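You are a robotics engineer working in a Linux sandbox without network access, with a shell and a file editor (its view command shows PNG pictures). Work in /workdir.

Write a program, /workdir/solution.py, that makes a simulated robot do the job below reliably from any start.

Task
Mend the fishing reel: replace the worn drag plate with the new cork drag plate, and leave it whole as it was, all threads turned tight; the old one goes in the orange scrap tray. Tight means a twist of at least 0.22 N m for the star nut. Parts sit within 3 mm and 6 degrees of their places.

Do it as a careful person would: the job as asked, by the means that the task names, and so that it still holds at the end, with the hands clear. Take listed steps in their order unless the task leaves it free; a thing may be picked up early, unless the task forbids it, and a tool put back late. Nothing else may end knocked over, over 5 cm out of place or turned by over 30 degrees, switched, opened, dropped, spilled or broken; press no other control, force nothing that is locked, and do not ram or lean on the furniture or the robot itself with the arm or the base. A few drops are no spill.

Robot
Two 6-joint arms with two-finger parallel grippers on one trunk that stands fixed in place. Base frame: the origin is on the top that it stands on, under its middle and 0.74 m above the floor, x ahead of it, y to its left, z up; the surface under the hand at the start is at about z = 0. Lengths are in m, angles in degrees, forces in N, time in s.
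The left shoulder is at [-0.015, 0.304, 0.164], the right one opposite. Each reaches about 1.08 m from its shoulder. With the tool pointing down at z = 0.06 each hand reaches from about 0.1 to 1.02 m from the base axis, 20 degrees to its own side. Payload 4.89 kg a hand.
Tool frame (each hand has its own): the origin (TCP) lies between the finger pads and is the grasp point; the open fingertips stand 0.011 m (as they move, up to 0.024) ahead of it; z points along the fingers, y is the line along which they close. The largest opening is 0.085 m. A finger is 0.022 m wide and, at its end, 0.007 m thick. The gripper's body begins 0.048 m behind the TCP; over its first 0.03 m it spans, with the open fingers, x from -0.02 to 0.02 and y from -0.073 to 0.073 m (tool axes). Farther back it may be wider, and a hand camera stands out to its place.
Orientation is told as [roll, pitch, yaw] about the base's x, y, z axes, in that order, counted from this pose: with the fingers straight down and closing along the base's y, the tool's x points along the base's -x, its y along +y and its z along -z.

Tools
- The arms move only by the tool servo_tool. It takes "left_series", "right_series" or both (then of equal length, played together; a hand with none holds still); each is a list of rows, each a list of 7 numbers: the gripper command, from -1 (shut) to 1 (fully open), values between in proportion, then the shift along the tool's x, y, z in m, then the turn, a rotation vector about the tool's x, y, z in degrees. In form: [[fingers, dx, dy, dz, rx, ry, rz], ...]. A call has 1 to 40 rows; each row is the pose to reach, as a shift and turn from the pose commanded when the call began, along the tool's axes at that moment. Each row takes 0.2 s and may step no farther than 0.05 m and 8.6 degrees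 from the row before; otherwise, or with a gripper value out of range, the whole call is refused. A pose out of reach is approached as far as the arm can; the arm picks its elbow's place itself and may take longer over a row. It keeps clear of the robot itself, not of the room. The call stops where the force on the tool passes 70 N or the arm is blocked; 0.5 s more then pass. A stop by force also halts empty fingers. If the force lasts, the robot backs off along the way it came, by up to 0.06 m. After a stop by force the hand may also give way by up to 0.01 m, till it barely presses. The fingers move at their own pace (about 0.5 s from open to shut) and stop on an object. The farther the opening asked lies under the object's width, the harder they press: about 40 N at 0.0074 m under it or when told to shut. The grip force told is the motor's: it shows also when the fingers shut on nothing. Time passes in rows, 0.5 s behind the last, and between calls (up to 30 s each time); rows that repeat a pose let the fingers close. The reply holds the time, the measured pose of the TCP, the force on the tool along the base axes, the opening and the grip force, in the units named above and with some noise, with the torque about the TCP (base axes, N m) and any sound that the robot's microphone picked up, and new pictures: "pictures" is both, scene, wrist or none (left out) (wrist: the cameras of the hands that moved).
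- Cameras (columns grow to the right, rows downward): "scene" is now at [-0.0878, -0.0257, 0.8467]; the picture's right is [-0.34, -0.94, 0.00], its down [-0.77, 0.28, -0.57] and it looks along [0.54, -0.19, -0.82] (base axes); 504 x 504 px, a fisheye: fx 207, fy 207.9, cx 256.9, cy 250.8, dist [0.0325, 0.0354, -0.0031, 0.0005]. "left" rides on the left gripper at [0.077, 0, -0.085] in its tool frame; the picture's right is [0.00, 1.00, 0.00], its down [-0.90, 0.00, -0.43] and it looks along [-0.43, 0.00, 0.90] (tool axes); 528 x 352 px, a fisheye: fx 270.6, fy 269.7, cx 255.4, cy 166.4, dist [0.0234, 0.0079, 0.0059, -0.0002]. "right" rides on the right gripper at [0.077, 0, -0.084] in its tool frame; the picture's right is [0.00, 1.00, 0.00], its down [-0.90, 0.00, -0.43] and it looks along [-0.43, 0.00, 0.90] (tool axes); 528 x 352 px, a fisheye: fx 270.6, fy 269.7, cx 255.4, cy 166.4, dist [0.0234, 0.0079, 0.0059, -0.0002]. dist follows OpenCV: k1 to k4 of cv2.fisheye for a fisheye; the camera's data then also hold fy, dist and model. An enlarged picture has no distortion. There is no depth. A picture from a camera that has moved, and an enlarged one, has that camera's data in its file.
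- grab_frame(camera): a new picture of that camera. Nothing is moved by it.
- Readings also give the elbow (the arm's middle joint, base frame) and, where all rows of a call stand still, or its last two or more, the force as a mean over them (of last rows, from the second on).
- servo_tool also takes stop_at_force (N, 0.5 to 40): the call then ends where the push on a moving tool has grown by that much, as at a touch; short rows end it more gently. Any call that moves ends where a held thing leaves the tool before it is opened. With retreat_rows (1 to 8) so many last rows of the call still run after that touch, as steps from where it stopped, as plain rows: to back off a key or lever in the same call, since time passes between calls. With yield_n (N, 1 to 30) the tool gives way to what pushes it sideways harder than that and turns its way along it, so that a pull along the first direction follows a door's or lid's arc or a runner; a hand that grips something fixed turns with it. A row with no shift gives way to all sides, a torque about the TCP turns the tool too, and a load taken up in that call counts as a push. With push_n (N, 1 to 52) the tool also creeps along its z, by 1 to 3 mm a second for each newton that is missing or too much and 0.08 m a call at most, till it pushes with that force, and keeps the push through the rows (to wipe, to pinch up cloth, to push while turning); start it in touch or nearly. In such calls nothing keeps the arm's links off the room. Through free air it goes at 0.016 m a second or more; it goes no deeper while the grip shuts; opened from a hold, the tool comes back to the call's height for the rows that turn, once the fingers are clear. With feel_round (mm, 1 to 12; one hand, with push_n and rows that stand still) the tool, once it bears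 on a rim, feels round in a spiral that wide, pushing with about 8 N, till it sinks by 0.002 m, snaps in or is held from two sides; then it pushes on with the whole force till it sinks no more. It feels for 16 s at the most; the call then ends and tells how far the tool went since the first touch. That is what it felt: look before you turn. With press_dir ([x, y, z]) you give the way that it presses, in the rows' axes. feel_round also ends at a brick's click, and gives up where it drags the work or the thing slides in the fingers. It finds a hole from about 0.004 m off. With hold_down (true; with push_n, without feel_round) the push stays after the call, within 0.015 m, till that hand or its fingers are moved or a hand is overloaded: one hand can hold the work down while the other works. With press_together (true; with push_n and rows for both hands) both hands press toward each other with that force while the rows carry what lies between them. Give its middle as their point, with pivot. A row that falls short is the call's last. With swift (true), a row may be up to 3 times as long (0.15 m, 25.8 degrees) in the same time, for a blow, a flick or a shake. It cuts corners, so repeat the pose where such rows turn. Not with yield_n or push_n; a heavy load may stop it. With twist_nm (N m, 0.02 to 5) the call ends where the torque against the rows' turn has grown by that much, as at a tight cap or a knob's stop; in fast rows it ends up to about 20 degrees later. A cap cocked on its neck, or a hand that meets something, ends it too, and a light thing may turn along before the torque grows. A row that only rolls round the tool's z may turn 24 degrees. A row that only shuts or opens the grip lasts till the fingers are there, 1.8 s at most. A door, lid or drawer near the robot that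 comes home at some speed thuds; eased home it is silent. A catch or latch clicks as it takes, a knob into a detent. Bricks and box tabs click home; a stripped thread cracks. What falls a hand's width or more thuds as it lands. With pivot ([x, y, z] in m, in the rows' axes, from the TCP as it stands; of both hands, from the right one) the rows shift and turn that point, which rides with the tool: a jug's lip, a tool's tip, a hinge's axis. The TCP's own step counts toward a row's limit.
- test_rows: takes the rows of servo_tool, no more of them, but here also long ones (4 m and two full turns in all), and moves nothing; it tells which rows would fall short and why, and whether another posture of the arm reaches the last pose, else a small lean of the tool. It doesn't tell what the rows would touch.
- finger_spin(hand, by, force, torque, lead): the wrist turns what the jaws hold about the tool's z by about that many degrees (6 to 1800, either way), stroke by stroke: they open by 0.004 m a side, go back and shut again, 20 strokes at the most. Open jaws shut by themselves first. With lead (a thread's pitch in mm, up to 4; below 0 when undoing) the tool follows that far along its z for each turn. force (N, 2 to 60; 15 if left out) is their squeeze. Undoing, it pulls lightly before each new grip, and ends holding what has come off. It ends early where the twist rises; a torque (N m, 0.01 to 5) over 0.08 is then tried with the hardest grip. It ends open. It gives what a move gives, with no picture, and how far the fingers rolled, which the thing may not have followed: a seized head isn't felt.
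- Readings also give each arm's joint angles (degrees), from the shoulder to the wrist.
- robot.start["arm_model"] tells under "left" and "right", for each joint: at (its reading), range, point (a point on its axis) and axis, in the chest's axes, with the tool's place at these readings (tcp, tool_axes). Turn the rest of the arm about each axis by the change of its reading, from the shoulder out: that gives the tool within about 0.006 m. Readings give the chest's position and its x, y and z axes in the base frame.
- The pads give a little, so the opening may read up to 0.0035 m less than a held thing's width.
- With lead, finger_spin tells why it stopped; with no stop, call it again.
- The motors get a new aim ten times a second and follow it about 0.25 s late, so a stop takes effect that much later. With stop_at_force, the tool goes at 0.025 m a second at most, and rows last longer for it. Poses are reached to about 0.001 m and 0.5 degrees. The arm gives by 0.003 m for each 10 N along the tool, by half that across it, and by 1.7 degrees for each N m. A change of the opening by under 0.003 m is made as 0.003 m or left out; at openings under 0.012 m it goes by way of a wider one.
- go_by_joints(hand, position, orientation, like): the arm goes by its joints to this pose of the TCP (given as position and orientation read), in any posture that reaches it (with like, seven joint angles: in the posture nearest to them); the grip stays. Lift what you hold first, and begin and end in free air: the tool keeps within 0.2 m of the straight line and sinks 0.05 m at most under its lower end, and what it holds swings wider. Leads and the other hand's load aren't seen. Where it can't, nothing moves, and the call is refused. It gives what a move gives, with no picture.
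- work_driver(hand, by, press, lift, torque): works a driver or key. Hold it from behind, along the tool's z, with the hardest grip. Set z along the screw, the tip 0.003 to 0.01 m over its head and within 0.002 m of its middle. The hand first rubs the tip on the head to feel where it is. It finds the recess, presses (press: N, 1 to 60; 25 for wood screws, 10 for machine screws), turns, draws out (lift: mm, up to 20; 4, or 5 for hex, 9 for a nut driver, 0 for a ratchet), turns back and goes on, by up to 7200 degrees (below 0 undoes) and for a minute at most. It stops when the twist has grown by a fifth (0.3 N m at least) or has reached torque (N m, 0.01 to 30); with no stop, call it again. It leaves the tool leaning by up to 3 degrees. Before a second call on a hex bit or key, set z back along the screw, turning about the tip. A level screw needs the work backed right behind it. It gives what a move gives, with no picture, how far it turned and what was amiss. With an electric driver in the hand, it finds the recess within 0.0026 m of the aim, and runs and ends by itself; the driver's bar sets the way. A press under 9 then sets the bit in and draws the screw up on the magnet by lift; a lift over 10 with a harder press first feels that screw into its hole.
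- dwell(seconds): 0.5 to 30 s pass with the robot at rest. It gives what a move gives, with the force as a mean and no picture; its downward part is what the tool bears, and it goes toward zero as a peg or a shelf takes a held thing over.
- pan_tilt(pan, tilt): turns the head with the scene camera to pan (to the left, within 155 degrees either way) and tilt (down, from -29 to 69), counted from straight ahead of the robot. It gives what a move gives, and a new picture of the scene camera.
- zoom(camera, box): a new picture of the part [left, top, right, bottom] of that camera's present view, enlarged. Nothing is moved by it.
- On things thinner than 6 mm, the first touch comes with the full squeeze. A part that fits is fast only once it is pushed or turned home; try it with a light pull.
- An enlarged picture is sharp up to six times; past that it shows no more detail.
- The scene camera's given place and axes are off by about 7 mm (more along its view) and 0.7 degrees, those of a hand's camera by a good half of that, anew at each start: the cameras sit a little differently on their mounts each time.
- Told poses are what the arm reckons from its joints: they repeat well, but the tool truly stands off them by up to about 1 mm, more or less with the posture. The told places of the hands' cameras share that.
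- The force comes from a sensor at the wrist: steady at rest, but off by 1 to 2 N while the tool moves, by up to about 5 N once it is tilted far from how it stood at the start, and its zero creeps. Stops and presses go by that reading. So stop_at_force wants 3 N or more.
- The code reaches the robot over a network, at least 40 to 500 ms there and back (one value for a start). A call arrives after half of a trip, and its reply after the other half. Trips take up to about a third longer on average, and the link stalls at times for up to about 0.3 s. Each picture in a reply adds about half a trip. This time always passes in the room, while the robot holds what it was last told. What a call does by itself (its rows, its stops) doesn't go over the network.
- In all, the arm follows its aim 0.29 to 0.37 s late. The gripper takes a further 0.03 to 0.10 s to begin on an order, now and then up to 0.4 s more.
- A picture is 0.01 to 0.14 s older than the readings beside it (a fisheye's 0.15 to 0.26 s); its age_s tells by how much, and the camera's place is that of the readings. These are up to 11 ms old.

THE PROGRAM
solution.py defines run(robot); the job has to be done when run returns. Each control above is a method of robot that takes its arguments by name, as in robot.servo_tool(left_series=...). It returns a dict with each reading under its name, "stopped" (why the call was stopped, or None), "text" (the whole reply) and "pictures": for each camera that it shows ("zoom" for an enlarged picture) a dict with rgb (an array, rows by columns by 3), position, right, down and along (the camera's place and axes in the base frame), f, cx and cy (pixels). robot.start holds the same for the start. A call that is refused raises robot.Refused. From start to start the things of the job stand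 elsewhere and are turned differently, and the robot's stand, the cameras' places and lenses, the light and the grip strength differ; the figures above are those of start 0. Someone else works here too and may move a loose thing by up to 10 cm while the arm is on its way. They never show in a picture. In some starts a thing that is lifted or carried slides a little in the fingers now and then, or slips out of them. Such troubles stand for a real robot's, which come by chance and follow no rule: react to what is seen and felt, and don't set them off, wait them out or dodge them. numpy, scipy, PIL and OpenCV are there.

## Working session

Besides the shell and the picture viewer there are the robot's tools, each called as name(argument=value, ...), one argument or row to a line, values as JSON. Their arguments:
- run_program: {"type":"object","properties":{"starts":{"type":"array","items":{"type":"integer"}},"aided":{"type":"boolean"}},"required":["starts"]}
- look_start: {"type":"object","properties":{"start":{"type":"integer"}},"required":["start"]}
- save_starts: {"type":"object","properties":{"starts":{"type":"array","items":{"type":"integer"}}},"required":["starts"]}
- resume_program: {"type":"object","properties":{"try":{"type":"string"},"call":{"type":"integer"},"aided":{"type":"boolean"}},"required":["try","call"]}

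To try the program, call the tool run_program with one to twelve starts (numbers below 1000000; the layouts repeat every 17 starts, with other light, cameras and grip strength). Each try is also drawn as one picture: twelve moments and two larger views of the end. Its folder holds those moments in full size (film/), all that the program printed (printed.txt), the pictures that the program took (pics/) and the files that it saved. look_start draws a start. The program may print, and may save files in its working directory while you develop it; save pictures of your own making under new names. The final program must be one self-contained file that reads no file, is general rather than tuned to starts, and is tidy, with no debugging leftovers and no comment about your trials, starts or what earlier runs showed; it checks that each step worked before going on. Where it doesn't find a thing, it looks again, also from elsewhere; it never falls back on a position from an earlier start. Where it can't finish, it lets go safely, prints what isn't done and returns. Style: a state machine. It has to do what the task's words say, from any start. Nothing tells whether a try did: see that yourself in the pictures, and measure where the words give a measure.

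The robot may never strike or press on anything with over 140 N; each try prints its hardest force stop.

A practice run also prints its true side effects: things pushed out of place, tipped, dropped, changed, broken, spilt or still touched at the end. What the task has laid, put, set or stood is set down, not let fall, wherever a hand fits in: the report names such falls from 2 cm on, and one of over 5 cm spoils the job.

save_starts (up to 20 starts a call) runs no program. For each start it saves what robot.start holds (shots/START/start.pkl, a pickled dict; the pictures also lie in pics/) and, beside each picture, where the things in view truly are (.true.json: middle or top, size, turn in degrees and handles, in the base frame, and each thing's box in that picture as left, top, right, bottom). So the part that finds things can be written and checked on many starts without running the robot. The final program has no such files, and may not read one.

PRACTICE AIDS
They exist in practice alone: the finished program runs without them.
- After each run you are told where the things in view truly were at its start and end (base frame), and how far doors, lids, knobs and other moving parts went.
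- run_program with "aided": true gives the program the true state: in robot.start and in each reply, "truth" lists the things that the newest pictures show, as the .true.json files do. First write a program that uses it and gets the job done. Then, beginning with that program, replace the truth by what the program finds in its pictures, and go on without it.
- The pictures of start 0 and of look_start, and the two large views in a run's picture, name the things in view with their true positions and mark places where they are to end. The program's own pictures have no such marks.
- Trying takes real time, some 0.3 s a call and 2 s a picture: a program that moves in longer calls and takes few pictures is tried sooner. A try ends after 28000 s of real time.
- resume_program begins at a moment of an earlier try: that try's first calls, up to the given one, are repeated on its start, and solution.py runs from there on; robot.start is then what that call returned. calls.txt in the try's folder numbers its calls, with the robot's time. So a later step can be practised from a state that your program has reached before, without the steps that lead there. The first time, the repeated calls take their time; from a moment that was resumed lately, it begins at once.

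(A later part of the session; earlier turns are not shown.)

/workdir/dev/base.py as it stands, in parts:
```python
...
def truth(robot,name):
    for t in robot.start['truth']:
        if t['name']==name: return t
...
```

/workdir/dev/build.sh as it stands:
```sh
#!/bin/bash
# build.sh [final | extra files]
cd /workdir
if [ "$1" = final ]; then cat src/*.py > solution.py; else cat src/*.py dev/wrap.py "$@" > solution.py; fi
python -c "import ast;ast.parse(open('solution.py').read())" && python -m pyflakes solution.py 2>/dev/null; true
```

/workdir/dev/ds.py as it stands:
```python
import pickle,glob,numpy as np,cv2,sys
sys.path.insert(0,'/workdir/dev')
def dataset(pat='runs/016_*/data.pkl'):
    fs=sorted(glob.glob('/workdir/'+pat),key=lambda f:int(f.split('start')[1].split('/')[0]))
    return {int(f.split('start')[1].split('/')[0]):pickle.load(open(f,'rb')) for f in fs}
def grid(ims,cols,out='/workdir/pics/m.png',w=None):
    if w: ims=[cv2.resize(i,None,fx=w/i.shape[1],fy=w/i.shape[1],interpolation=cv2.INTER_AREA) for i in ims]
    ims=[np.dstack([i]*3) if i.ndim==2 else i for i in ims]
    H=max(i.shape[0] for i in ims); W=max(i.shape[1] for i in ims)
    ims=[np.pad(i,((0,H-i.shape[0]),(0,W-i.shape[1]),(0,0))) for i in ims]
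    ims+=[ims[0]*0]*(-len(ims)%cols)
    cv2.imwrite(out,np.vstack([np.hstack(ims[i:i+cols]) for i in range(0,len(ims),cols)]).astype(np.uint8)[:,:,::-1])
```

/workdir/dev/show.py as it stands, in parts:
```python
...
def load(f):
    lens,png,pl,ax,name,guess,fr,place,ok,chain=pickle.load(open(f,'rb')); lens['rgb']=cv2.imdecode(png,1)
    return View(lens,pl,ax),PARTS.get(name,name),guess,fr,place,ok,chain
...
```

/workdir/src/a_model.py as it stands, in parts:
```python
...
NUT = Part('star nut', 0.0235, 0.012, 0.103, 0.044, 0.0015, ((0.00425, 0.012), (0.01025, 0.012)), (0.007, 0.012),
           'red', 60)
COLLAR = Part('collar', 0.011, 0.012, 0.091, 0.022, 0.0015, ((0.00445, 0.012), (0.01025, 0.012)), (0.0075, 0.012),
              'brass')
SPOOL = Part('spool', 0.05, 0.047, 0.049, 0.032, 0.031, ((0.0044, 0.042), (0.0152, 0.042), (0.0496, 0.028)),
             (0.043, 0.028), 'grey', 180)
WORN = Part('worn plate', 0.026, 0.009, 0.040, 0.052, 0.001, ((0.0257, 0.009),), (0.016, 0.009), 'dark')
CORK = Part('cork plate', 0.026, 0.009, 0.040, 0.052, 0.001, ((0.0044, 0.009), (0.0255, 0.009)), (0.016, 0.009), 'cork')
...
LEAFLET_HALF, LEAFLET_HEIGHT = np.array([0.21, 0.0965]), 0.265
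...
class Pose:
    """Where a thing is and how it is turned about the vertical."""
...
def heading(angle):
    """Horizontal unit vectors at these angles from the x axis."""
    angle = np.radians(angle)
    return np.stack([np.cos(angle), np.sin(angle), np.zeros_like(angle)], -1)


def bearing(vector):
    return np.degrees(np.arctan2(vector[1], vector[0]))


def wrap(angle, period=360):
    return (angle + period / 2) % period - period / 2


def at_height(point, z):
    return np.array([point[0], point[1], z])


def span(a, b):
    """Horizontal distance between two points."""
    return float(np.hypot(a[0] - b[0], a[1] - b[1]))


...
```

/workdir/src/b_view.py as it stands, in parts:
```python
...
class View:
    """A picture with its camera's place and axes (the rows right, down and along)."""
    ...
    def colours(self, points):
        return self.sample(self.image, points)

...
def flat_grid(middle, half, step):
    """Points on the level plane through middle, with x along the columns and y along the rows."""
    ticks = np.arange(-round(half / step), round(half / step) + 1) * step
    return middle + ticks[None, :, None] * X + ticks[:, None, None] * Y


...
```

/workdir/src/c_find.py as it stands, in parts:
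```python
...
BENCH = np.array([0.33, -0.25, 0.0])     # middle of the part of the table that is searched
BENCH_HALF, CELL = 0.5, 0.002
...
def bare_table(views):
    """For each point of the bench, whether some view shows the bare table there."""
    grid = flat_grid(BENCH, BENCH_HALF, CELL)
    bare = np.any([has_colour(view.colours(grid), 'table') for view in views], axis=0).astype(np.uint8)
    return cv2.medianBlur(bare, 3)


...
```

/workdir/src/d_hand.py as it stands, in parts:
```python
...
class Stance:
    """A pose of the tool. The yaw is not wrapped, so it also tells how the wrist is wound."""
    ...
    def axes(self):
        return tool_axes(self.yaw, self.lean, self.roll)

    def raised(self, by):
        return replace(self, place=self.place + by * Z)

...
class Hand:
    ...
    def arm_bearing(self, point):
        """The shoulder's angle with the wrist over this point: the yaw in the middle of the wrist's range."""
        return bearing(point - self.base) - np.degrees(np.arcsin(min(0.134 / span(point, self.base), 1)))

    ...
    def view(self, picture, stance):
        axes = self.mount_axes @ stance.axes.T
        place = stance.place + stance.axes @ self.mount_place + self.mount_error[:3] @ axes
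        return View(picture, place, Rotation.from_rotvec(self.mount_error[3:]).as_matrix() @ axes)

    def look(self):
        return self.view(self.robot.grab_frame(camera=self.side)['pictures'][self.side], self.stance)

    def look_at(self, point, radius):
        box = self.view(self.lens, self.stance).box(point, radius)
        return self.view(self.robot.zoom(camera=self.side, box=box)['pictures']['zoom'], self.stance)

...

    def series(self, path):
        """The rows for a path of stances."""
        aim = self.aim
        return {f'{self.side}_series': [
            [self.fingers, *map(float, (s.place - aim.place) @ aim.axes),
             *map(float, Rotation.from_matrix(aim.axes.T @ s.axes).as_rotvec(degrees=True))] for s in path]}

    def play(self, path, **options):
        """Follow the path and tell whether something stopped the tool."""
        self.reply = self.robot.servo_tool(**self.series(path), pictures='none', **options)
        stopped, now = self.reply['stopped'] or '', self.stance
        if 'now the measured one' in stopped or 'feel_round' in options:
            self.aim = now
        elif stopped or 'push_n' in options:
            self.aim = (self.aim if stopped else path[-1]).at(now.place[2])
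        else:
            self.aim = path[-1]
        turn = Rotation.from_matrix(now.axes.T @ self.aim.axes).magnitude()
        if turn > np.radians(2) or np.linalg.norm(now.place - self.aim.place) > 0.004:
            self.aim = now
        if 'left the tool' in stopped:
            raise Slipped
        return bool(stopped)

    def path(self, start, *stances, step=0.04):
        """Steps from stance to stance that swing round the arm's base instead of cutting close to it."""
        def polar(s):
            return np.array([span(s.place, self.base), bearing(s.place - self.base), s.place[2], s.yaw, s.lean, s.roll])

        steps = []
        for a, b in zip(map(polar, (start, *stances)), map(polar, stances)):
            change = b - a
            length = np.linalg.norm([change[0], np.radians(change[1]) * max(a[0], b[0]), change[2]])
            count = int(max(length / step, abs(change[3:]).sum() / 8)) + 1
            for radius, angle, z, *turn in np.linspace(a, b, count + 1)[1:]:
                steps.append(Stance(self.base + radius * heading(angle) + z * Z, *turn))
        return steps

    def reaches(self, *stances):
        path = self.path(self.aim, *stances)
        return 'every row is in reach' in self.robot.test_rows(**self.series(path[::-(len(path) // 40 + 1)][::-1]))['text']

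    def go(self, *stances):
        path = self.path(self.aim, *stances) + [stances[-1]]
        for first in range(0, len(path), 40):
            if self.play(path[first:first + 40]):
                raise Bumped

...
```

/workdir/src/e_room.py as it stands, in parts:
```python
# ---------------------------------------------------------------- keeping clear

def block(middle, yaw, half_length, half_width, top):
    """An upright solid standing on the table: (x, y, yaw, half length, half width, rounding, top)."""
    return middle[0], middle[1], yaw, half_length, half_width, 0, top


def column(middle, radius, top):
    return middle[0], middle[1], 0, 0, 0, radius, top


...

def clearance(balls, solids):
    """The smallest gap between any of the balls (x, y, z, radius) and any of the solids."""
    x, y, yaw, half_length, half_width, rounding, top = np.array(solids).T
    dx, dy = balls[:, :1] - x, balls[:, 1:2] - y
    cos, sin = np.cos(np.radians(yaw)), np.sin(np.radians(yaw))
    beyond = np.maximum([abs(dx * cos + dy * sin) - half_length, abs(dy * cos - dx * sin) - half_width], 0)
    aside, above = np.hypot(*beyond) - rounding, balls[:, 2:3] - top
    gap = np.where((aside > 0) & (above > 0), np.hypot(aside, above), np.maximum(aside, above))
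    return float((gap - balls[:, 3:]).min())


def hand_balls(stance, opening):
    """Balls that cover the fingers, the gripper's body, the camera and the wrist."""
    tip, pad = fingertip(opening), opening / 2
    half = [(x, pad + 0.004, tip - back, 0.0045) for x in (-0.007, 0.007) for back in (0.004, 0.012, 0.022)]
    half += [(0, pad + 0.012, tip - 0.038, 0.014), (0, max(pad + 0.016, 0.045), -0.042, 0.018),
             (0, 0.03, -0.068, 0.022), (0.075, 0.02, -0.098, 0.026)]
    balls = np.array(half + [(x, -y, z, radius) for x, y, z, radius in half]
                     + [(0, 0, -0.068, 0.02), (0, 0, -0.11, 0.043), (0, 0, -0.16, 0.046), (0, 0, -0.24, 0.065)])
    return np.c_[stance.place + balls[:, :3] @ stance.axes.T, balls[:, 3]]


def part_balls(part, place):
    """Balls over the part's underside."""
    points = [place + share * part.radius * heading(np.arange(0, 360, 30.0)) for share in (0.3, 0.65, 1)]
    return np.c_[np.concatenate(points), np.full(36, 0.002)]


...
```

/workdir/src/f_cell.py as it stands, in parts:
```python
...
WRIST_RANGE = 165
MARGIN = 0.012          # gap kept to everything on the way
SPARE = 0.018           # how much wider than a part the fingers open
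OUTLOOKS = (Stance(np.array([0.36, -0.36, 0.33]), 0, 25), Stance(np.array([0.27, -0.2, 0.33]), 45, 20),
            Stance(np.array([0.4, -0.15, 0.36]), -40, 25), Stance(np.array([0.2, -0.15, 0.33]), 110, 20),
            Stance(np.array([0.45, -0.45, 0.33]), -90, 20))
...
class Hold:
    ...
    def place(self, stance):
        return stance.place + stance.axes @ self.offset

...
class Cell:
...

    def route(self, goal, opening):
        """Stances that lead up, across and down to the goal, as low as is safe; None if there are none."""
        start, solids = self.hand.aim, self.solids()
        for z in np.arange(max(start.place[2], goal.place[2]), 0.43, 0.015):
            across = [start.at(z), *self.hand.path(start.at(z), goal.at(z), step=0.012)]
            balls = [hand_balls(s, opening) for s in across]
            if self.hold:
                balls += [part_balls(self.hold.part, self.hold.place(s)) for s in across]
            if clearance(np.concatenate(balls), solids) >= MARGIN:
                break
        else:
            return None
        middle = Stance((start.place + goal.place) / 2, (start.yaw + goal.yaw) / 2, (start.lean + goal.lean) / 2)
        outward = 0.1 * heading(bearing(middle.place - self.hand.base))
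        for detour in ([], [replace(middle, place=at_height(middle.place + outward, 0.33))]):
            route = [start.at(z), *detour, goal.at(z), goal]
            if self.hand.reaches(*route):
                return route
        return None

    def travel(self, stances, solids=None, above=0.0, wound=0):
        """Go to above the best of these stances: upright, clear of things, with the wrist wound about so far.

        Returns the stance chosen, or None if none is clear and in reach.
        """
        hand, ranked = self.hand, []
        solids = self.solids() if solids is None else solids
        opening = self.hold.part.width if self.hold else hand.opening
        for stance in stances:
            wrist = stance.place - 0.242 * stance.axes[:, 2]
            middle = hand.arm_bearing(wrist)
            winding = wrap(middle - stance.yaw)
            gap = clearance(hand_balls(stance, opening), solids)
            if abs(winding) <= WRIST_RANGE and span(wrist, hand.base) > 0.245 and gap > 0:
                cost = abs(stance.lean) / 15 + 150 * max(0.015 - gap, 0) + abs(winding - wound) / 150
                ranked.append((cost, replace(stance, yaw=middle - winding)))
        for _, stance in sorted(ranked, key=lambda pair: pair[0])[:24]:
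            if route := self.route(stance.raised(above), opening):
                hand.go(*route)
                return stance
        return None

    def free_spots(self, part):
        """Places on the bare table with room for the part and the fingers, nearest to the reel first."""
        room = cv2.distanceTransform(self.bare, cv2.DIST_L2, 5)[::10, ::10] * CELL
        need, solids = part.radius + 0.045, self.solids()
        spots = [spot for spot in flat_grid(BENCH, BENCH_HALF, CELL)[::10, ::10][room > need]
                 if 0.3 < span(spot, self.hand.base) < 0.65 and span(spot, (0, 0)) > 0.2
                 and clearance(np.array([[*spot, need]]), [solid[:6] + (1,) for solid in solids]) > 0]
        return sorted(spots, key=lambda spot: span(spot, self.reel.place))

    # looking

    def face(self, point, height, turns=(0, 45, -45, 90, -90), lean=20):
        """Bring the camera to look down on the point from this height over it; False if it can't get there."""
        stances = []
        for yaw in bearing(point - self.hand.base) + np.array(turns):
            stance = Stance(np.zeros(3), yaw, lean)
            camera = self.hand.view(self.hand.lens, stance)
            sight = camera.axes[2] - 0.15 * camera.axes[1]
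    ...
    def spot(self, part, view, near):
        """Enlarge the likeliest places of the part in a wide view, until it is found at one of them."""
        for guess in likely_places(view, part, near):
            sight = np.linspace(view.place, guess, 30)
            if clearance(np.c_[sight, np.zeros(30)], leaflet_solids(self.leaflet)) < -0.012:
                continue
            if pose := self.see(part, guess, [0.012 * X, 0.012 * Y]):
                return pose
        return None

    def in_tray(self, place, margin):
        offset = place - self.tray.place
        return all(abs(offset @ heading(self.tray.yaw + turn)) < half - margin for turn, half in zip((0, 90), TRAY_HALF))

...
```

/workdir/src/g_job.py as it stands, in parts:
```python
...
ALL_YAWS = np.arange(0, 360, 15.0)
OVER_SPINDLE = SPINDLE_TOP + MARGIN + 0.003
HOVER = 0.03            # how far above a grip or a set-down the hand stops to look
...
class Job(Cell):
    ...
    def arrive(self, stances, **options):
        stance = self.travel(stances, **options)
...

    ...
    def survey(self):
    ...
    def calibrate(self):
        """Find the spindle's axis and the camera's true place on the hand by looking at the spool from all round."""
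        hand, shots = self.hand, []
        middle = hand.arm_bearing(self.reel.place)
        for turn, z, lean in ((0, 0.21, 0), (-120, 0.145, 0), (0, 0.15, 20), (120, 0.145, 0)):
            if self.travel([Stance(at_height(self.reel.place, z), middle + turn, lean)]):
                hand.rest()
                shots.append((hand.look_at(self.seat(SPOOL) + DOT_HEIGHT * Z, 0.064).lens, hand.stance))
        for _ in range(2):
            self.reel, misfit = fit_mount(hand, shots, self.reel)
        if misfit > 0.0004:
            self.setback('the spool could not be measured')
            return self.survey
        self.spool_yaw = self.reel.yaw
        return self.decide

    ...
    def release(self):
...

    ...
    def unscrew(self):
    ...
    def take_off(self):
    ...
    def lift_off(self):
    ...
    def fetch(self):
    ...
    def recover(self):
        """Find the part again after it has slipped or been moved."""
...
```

View /workdir/runs/019_start8/film.png

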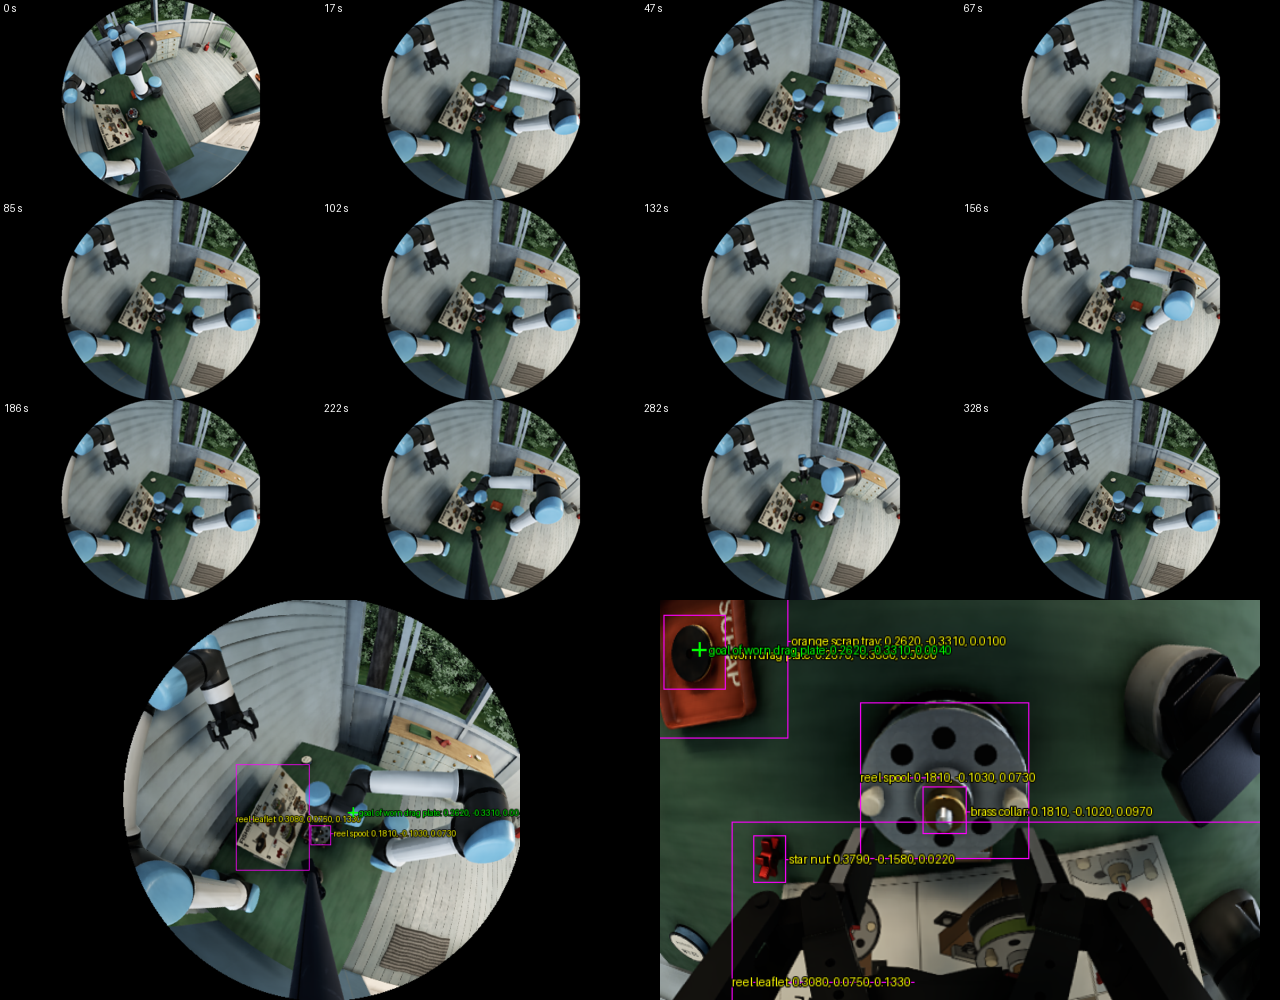

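```bash
cd /workdir; cat dev/show.py dev/mont.py; ls runs/019_start8/pics | head -60; python dev/show.py 019_start8 5 6 7 8 13 23 24
```

```text
import sys; sys.path.insert(0,'dev')
from ds import *
exec(''.join(open(f).read() for f in sorted(glob.glob('src/*.py'))))
PARTS={p.name:p for p in (NUT,COLLAR,SPOOL,WORN,CORK)}
def load(f):
    lens,png,pl,ax,name,guess,fr,place,ok,chain=pickle.load(open(f,'rb')); lens['rgb']=cv2.imdecode(png,1)
    return View(lens,pl,ax),PARTS.get(name,name),guess,fr,place,ok,chain
def overlay(v,part,pl,text=''):
    im=(255*(v.lens['rgb']/255.)**.7).astype(np.uint8).copy()
    for r,h in getattr(part,'rings',()):
        for u in v.project(pl+h*Z+r*heading(np.arange(0,360,15.))): cv2.circle(im,tuple(int(round(a)) for a in u),1,(255,0,255),-1)
    cv2.putText(im,text,(4,22),0,.7,(255,255,0),2); return im
if __name__=='__main__':
    ims=[]
    for a in sys.argv[1:]:
        if 'start' in a: run=a; continue
        v,part,g,fr,pl,ok,ch=load('runs/%s/see%03d.pkl'%(run,int(a))); ims.append(overlay(v,part,pl,'%s %s %s'%(run,a,ok)))
    grid(ims,min(len(ims),4),w=400 if len(ims)>3 else 528)
import sys,numpy as np
from PIL import Image, ImageDraw
def mont(fs,out,cols=3,w=528):
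    ims=[]
    for f in fs:
        im=Image.open(f).convert('RGB'); im=im.resize((w,int(im.height*w/im.width)),Image.LANCZOS)
        ImageDraw.Draw(im).text((3,3),f.split('/')[-1] if len({x.split('/')[1] for x in fs})==1 else f,fill=(255,255,0)); ims.append(im)
    rows=[ims[i:i+cols] for i in range(0,len(ims),cols)]
    H=sum(max(i.height for i in r) for r in rows); M=Image.new('RGB',(w*min(cols,len(ims)),H)); y=0
    for r in rows:
        for k,i in enumerate(r): M.paste(i,(k*w,y))
        y+=max(i.height for i in r)
    M.save(out)
if __name__=='__main__':
    mont(sys.argv[3:],'pics/m.png',int(sys.argv[1]),int(sys.argv[2]))
000_left.json
000_left.png
000_right.json
000_right.png
000_scene.json
000_scene.png
002_scene.json
002_scene.png
003_zoom.json
003_zoom.png
005_right.json
005_right.png
008_right.json
008_right.png
009_zoom.json
009_zoom.png
014_zoom.json
014_zoom.png
019_zoom.json
019_zoom.png
024_zoom.json
024_zoom.png
029_zoom.json
029_zoom.png
038_zoom.json
038_zoom.png
096_zoom.json
096_zoom.png
110_zoom.json
110_zoom.png
113_right.json
113_right.png
114_zoom.json
114_zoom.png
115_zoom.json
115_zoom.png
117_zoom.json
117_zoom.png
118_zoom.json
118_zoom.png
122_zoom.json
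122_zoom.png
128_zoom.json
128_zoom.png
138_zoom.json
138_zoom.png
144_zoom.json
144_zoom.png
149_zoom.json
149_zoom.png
156_zoom.json
156_zoom.png
162_zoom.json
162_zoom.png
168_zoom.json
168_zoom.png
172_right.json
172_right.png
176_zoom.json
176_zoom.png
```

View /workdir/pics/m.png

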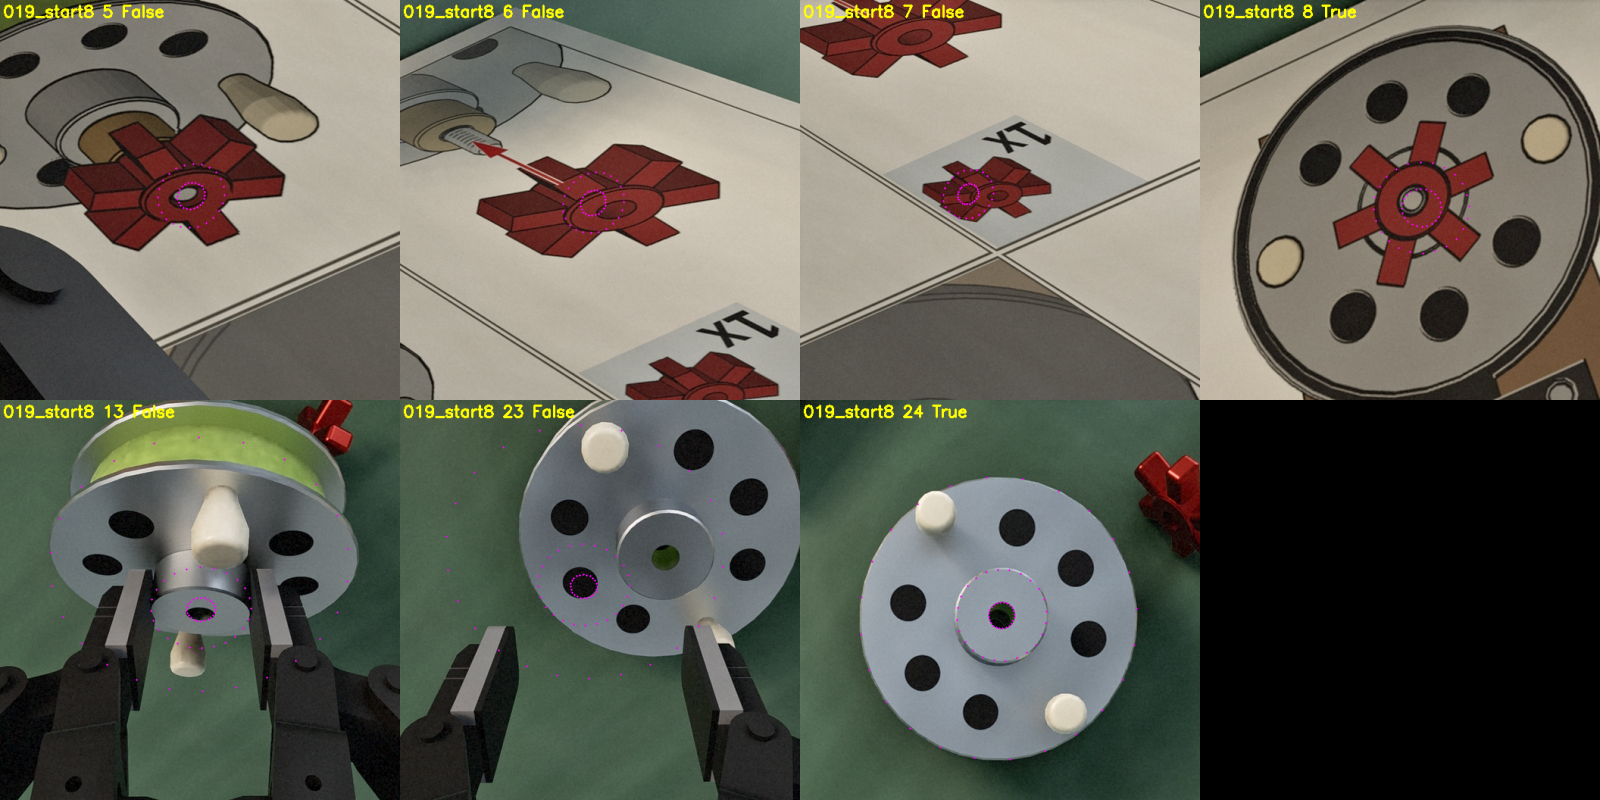

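```bash
cd /workdir; cat dev/ds.py dev/tv3.py dev/x1.py; python - <<'E'
import json,glob,collections
for s in range(17):
    d={}
    for f in glob.glob(f'shots/{s}/pics/*.true.json'):
        j=json.load(open(f)); j=j if isinstance(j,list) else j.get('things',j)
        for t in j: d[t['name']]=t
    if s==0: print(json.dumps(d.get('star nut'))); print([(k,v.get('size')) for k,v in d.items()])
    print(s,' '.join('%s(%.2f,%.2f,%s)'%(k.split()[-1][:5] if 'plate' not in k else k[:4],*(v.get('middle') or v.get('top'))[:2],v.get('turn_deg',v.get('turn',''))) for k,v in sorted(d.items()) if k.split()[-1] not in('nut','collar')))
E
```

```text
import pickle,glob,numpy as np,cv2,sys
sys.path.insert(0,'/workdir/dev')
def dataset(pat='runs/016_*/data.pkl'):
    fs=sorted(glob.glob('/workdir/'+pat),key=lambda f:int(f.split('start')[1].split('/')[0]))
    return {int(f.split('start')[1].split('/')[0]):pickle.load(open(f,'rb')) for f in fs}
def grid(ims,cols,out='/workdir/pics/m.png',w=None):
    if w: ims=[cv2.resize(i,None,fx=w/i.shape[1],fy=w/i.shape[1],interpolation=cv2.INTER_AREA) for i in ims]
    ims=[np.dstack([i]*3) if i.ndim==2 else i for i in ims]
    H=max(i.shape[0] for i in ims); W=max(i.shape[1] for i in ims)
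    ims=[np.pad(i,((0,H-i.shape[0]),(0,W-i.shape[1]),(0,0))) for i in ims]
    ims+=[ims[0]*0]*(-len(ims)%cols)
    cv2.imwrite(out,np.vstack([np.hstack(ims[i:i+cols]) for i in range(0,len(ims),cols)]).astype(np.uint8)[:,:,::-1])
import sys,time; sys.path.insert(0,'dev')
from ds import *
exec(''.join(open('src/'+f).read() for f in('a_model.py','b_view.py','c_find.py')))
D=dataset(); ims=[]
for s,d in D.items():
    vs=[View(d[k][0]) for k in('scene_zoom','w0','w1')]; T=d['truth']; t=time.time()
    def err(p,n,per): return 'None' if p is None else '%s %.0f'%(np.round((p.place[:2]-T[n]['centre'][:2])*1000).astype(int),wrap(p.yaw-T[n]['yaw'],per))
    reel=find_reel(vs); leaf=find_leaflet(vs[:1]); leaf2=find_leaflet(vs)
    ms=['%.2f'%match_dots(v,reel.place,.015)[1] for v in vs]
    cork=[[np.round((c[:2]-T['new cork drag plate']['centre'][:2])*1000).astype(int).tolist() for c,_ in colour_blobs(v,'cork',.009,8e-4,35e-4)] for v in vs[1:]]
    print(s,'reel',err(reel,'star nut',180),ms,'leaf',err(leaf,'reel leaflet',180),err(leaf2,'reel leaflet',180),'tray',[err(find_tray(v),'orange scrap tray',180) for v in vs],cork,'%.1fs'%(time.time()-t))
    ims.append(bare_table(vs)[::-1,::-1].T*255)
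grid(ims,6,w=320)
def experiment(job):
    h=job.hand; r=job.robot
    job.survey(); job.calibrate()
    def dev(tag):
        st=h.stance; LOG('DEV',tag,_mm(st.place-h.aim.place),np.round([st.roll-h.aim.roll,st.lean-h.aim.lean,st.yaw-h.aim.yaw],1))
    rng=np.random.default_rng(0); base=Stance(at_height(job.reel.place,.17),h.arm_bearing(job.reel.place))
    for k in range(3):
        h.go(replace(base,place=base.place+[*rng.uniform(-.05,.05,2),0.02],yaw=base.yaw+rng.uniform(-50,50))); h.go(base); dev('arrive')
        for j in range(4): h.reply=r.dwell(seconds=0.5); dev(' dwell')
        for j in range(3):
            d=at_height(rng.uniform(-.0007,.0007,2),0); p=h.stance.place; h.go(replace(h.aim,place=h.aim.place+d)); LOG('DEV  step',_mm(d),_mm(h.stance.place-p))
    job.unscrew(); job.lift_off(); job.stack.pop if 0 else 0
    try: job.put_on()
    except Stuck: pass
    job.check_hold()
    for k in range(10):
        s=h.spin(WRIST_RANGE-job.winding(),PITCH,step=12,twist_nm=.12,**({'push_n':4} if k<2 else {}))
        if s: break
        z=job.hold.place(h.stance)[2]
        if k<2: h.lift(.004,force=4)
        job.regrip_nut(z,1)
    for k in range(30):
        if job.winding()>150: job.regrip_nut(job.hold.place(h.stance)[2],1)
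        h.spin(4,PITCH); h.reply=r.dwell(seconds=0.5)
        LOG('TQ',h.stance.yaw,h.reading('ft_torque')[2])
        if abs(h.reading('ft_torque')[2])>1.6: break
    job.release(); h.lift(.05); job.see_on_spindle(NUT)
{"name": "star nut", "centre": [0.18, -0.102, 0.109], "size": [0.046, 0.044, 0.012], "yaw": -45.0, "tilt": 0, "foot_top_z": [0.103, 0.115]}
[('new cork drag plate', [0.052, 0.052, 0.009]), ('reel spool', [0.1, 0.1, 0.047]), ('brass collar', [0.022, 0.022, 0.012]), ('star nut', [0.046, 0.044, 0.012]), ('scrap', [0.124, 0.104]), ('reel leaflet', [0.42, 0.193, 0.265]), ('blue fishing line spool', [0.08, 0.08, 0.022]), ('orange scrap tray', [0.13, 0.11, 0.02])]Traceback (most recent call last):
  File "<stdin>", line 8, in <module>
  File "<stdin>", line 8, in <genexpr>
TypeError: 'NoneType' object is not subscriptable
```

```bash
cd /workdir; python - <<'E'
import sys; sys.path.insert(0,'dev')
from ds import *
import json
exec(''.join(open('src/'+f).read() for f in('a_model.py','b_view.py','c_find.py')))
for s in range(17):
    d={}
    for f in glob.glob(f'shots/{s}/pics/*.true.json'):
        j=json.load(open(f)); j=j if isinstance(j,list) else j.get('things',j)
        for t in j: d[t['name']]=t
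    print(s,' '.join('%s(%.2f,%.2f,%.0f)'%(k.split()[0][:6],*v['centre'][:2],v['yaw']) for k,v in sorted(d.items()) if k not in('star nut','brass collar','scrap')))
D=dataset(); ims=[]
for s in (0,1,2,4,8,15):
    d=D[s]; vs=[View(d[k][0]) for k in('scene_zoom','w0','w1')]
    g=flat_grid(BENCH,BENCH_HALF,CELL); im=np.nan_to_num(vs[0].colours(g)); 
    b=bare_table(vs); im=(im*.7+b[...,None]*np.array([0,0,90])).clip(0,255)
    im=np.ascontiguousarray(im[::-1,::-1].transpose(1,0,2)).astype(np.uint8)
    def px(x,y): return int((BENCH[1]+.5-y)/CELL),int((BENCH[0]+.5-x)/CELL)
    for r in (.26,.65): cv2.circle(im,px(.06,-.42),int(r/CELL),(255,255,0),1)
    cv2.circle(im,px(0,0),25,(255,0,0),1); cv2.putText(im,str(s),(4,22),0,.7,(255,255,0),2)
    ims.append(im)
grid(ims,3)
E
```

```text
0 blue(0.74,-0.19,-45) new(0.23,-0.20,114) orange(0.36,-0.41,-47) reel(0.37,0.00,-47) reel(0.18,-0.10,-45)
1 new(0.17,-0.32,158) orange(0.47,-0.45,-31) reel(0.43,0.03,-34) reel(0.25,-0.17,-45)
2 blue(0.81,-0.26,-45) new(0.21,-0.31,-141) orange(0.45,-0.39,-51) reel(0.47,0.06,-31) reel(0.25,-0.17,-45)
3 new(0.24,-0.33,-58) orange(0.57,-0.31,-30) reel(0.51,0.04,-46) reel(0.25,-0.17,-45)
4 new(0.07,-0.28,-114) orange(0.31,-0.20,-89) reel(0.39,0.01,-42) reel(0.18,-0.10,-45)
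5 new(0.21,-0.18,154) orange(0.33,-0.33,-157) reel(0.36,0.03,-50) reel(0.18,-0.10,-45)
6 blue(0.64,-0.56,-90) new(0.26,-0.24,-8) orange(0.42,-0.45,-85) reel(0.62,-0.10,-103) reel(0.30,-0.10,-90)
7 new(0.18,-0.33,142) orange(0.46,-0.29,-129) reel(0.53,-0.00,-43) reel(0.25,-0.17,-45)
8 blue(0.74,-0.19,-45) new(0.09,-0.05,-162) orange(0.26,-0.33,47) reel(0.31,0.07,-36) reel(0.18,-0.10,-45)
9 blue(0.64,-0.61,-90) new(0.24,-0.23,-173) orange(0.37,-0.41,-152) reel(0.64,-0.18,-89) reel(0.30,-0.15,-90)
10 blue(0.64,-0.61,-90) new(0.35,-0.03,111) reel(0.59,-0.17,-99) reel(0.30,-0.15,-90)
11 new(0.17,-0.28,26) reel(0.51,0.05,-48) reel(0.25,-0.17,-45)
12 blue(0.64,-0.61,-90) new(0.13,-0.28,10) orange(0.32,-0.35,-94) reel(0.62,-0.03,-95) reel(0.30,-0.15,-90)
13 new(0.28,-0.24,-86) orange(0.12,-0.21,-27) reel(0.65,-0.12,-85) reel(0.30,-0.15,-90)
14 new(0.10,-0.21,-109) orange(0.31,-0.19,113) reel(0.36,0.07,-44) reel(0.18,-0.10,-45)
15 new(0.37,-0.21,-74) orange(0.22,-0.32,0) reel(0.42,-0.03,-47) reel(0.18,-0.10,-45)
16 blue(0.64,-0.61,-90) new(0.20,-0.34,-119) orange(0.33,-0.51,-86) reel(0.58,-0.24,-103) reel(0.30,-0.15,-90)
```

View /workdir/pics/m.png

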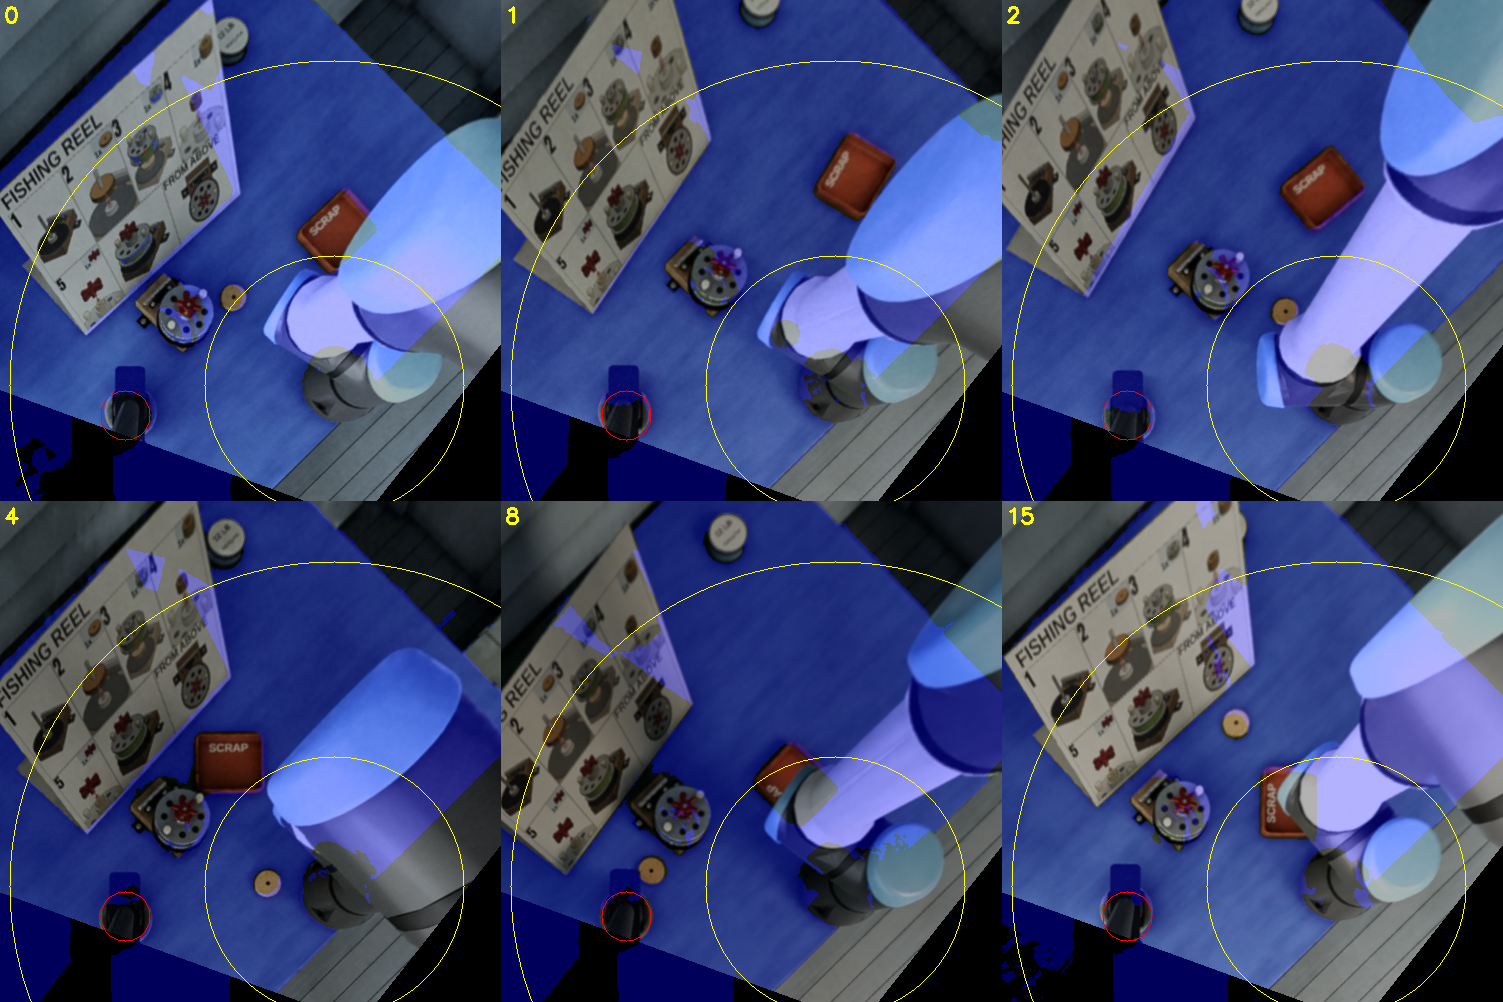

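```bash
cd /workdir; cp -r src dev/src_v1; python - <<'E'
import re
def sub(f,a,b):
    s=open(f).read(); assert s.count(a)==1,(f,a,s.count(a)); open(f,'w').write(s.replace(a,b))
def between(f,a,z,b):
    s=open(f).read(); i=s.index(a); j=s.index(z,i); open(f,'w').write(s[:i]+b+s[j:])
between('src/e_room.py','def clearance','def hand_balls','''def spacing(balls, solids):
    """For each ball (x, y, z, radius) and each solid, how far the ball's middle lies beside it and above it."""
    x, y, yaw, half_length, half_width, rounding, top = np.array(solids).T
    dx, dy = balls[:, :1] - x, balls[:, 1:2] - y
    cos, sin = np.cos(np.radians(yaw)), np.sin(np.radians(yaw))
    beyond = np.maximum([abs(dx * cos + dy * sin) - half_length, abs(dy * cos - dx * sin) - half_width], 0)
    return np.maximum(np.hypot(*beyond) - rounding, 0), balls[:, 2:3] - top


def clearance(balls, solids):
    """The smallest gap between any of the balls and any of the solids."""
    aside, above = spacing(balls, solids)
    return float((np.hypot(aside, np.maximum(above, 0)) - balls[:, 3:]).min())


def rise_needed(balls, solids):
    """How far the balls have to go up to keep MARGIN from the solids."""
    aside, above = spacing(balls, solids)
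    reach = balls[:, 3:] + MARGIN
    return float(np.max(np.sqrt(np.maximum(reach ** 2 - aside ** 2, 0)) - above, where=aside < reach, initial=0))


def arch(heights):
    """The indices of the heights on which a string, drawn tight over them from the first to the last, would lie."""
    corners = [0]
    while (last := corners[-1]) < len(heights) - 1:
        slopes = (heights[last + 1:] - heights[last]) / np.arange(1, len(heights) - last)
        corners.append(len(heights) - 1 - int(np.argmax(slopes[::-1])))
    return corners


def behind_leaflet(leaflet, eye, point):
    """Whether the line of sight to the point passes through the tent."""
    sight = np.linspace(eye, point, 100) - leaflet.place
    along, across = abs(sight @ heading(leaflet.yaw)), abs(sight @ heading(leaflet.yaw + 90))
    return bool(np.any((along < LEAFLET_HALF[0]) & (across < LEAFLET_HALF[1] * (1 - sight[:, 2] / LEAFLET_HEIGHT))))


''')
sub('src/e_room.py','''keeping clear

''','''keeping clear

MARGIN = 0.012          # gap kept to everything on the way


''')
sub('src/f_cell.py','MARGIN = 0.012          # gap kept to everything on the way\n','')
between('src/f_cell.py','    def route','    def travel','''    def route(self, goal, opening):
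        """Stances that lead to the goal in an arch over what stands in between; None if the arm can't follow any."""
        start, solids = self.hand.aim, self.solids() + [column(BENCH, 2, 0.015)]
        middle = Stance((start.place + goal.place) / 2, (start.yaw + goal.yaw) / 2, (start.lean + goal.lean) / 2)
        outward = middle.place + 0.12 * heading(bearing(middle.place - self.hand.base))
        for detour in ([], [replace(middle, place=outward)], [replace(middle, place=at_height(outward, 0.33))]):
            steps = [start, *self.hand.path(start, *detour, goal, step=0.012)]
            rises = np.array([rise_needed(self.balls(step, opening), solids) for step in steps])
            corners = arch(rises)
            rises = np.interp(range(len(steps)), corners, rises[corners])
            corners += [len(self.hand.path(start, *detour, step=0.012))]
            route = [steps[k].raised(rises[k]) for k in sorted(set(corners))] + [goal]
            if max(stance.place[2] for stance in route) < 0.45 and self.hand.reaches(*route):
                return route
        return None

    def balls(self, stance, opening):
        """Balls that cover the hand and what it holds."""
        held = [part_balls(self.hold.part, self.hold.place(stance))] if self.hold else []
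        return np.concatenate([hand_balls(stance, opening), *held])

''')
sub('src/f_cell.py','above=0.0, wound=0):','above=0.0, wound=None):')
sub('src/f_cell.py','''        opening = self.hold.part.width if''','''        wound = hand.winding if wound is None else wound
        opening = self.hold.part.width if''')
between('src/f_cell.py','    def free_spots','    # looking','''    def free_spots(self, part):
        """Places on the bare table, in front of the arm, with room for the part and the fingers; nearest first."""
        room = cv2.distanceTransform(self.bare, cv2.DIST_L2, 5)[::5, ::5] * CELL
        need = max(part.radius + 0.02, part.width / 2 + 0.035)
        spots = flat_grid(BENCH, BENCH_HALF, CELL)[::5, ::5][room > need]
        aside, _ = spacing(np.c_[spots, np.zeros(len(spots))], self.solids())
        spots = [spot for spot in spots[aside.min(1) > need] if 0.28 < span(spot, self.hand.base) < 0.7
                 and bearing(spot - self.hand.base) < 75 and not self.in_tray(spot, 0)]
        return sorted(spots, key=lambda spot: span(spot, self.reel.place))

''')
between('src/f_cell.py','            sight = np.linspace(view.place, guess, 30)','                continue','''            if behind_leaflet(self.leaflet, view.place, guess + part.height * Z):
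''')
between('src/d_hand.py','    def series','    def play','''    def series(self, path):
        """The rows for a path of stances, with turns that count on past half a circle."""
        aim, rows, last = self.aim, [], np.zeros(3)
        for stance in path:
            turn = Rotation.from_matrix(aim.axes.T @ stance.axes).as_rotvec(degrees=True)
            other_way = turn * (1 - 360 / max(np.linalg.norm(turn), 1e-9))
            last = min(turn, other_way, key=lambda option: np.linalg.norm(option - last))
            rows.append([self.fingers, *map(float, (stance.place - aim.place) @ aim.axes), *map(float, last)])
        return {f'{self.side}_series': rows}

''')
sub('src/d_hand.py','''            count = int(max(length / step, abs(change[3:]).sum() / 8)) + 1
''','''            count = int(max(length / step, abs(change[3:]).sum() / 8) + 0.99)
''')
sub('src/d_hand.py','''        path = self.path(self.aim, *stances)
        return''','''        path = self.path(self.aim, *stances) + [stances[-1]]
        return''')
sub('src/g_job.py','''            if self.travel([Stance(at_height(self.reel.place, z), middle + turn, lean)]):''','''            if self.travel([Stance(at_height(self.reel.place, z), middle + turn, lean)]):''')
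E
cat > dev/x2.py <<'E'
def experiment(job):
    import json
    h=job.hand; r=job.robot
    rng=np.random.default_rng(int(abs(r.start['pictures']['scene']['f'])*1e6)%2**31)
    job.survey(); job.calibrate(); data=[]
    names={NUT:'star nut',COLLAR:'brass collar',SPOOL:'reel spool',WORN:'worn drag plate',CORK:'new cork drag plate'}
    def drop(part):
        hold=job.hold; spot=job.free_spots(part)[0]; start=h.aim
        for yaw in sorted(ALL_YAWS,key=lambda y:abs(wrap(y-start.yaw-(h.arm_bearing(spot)-h.arm_bearing(start.place))))):
            goal=hold.stance(spot,start.yaw+wrap(yaw-start.yaw)).raised(HOVER)
            if route:=job.route(goal,part.width): break
        path=h.path(start,*route)
        fine=h.path(start,*route,step=.005); want=rng.uniform(.01,.14)
        at=min(fine,key=lambda s:abs(span(s.place,start.place)-want))
        k=min(range(len(path)),key=lambda i:np.linalg.norm(path[i].place-at.place))
        if rng.random()<.5:
            h.go(*route); path=[*path[::-1][1:],start]; k=len(path)-1-k
        rows=h.series(path)['right_series']
        for row in rows[max(k-2,0):]: row[0]=min(2*(part.width+.005)/.085-1,1)
        h.fingers=rows[-1][0]; h.reply=r.servo_tool(right_series=rows[:40],pictures='none'); h.aim=h.stance
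        job.hold=None; h.go(h.aim.at(.25)); r.dwell(seconds=2); job.release()
        r.truth.pop(names[part],None); wide=[]
        job.face(at_height(hold.place(at),0),.3); v=h.look(); wide.append((v.lens,v.place,v.axes))
        r.grab_frame(camera='scene'); t=r.truth.get(names[part])
        if t is None:
            for o in OUTLOOKS:
                if job.travel([o]): h.look()
                if t:=r.truth.get(names[part]): break
        if t is None: print(part.name[:4],'lost'); return False
        c=np.array(t['centre']); print('%s drop@%.0f h%.0f -> d%.0f z%.0f tilt%.0f;'%(part.name[:4],1000*span(hold.place(at),job.reel.place),1000*hold.place(at)[2],1000*span(c,job.reel.place),1000*c[2],t['tilt']),end=' ')
        job.lying[part]=Pose(at_height(c,max(c[2]+.02-part.height,0))); close=[]
        for turns,lean in (((0,30,-30),20),((110,80,140),-5),((-110,-80,-140),-5)):
            if job.face(c,.22,turns,lean):
                v=h.look(); wide.append((v.lens,v.place,v.axes))
                v=h.look_at(c+rng.uniform(-.008,.008,3),part.radius+.03); close.append((v.lens,v.place,v.axes))
        data.append(dict(part=part.name,truth=r.truth[names[part]],wide=wide,close=close,reel=(job.reel.place,job.reel.yaw),leaflet=(job.leaflet.place,job.leaflet.yaw),tray=(job.tray.place,job.tray.yaw),stack=[p.name for p in job.stack],all=dict(r.truth)))
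        _pickle.dump(data,open('drops.pkl','wb'))
        return span(c,job.reel.place)>.05+(.01 if part is not WORN else 0)
    job.unscrew(); job.lift_off()
    if not drop(NUT): return
    for part in (COLLAR,SPOOL,WORN):
        job.part=part; job.take_off(); job.lift_off()
        if not drop(part): return
    job.part=CORK
    while not job.hold:
        if job.fetch()==job.recover: job.recover()
    job.arrive([job.hold.stance(at_height(job.reel.place,OVER_SPINDLE),y) for y in ALL_YAWS]); drop(CORK)
E
dev/build.sh dev/x2.py
```

```text
(no output)
```

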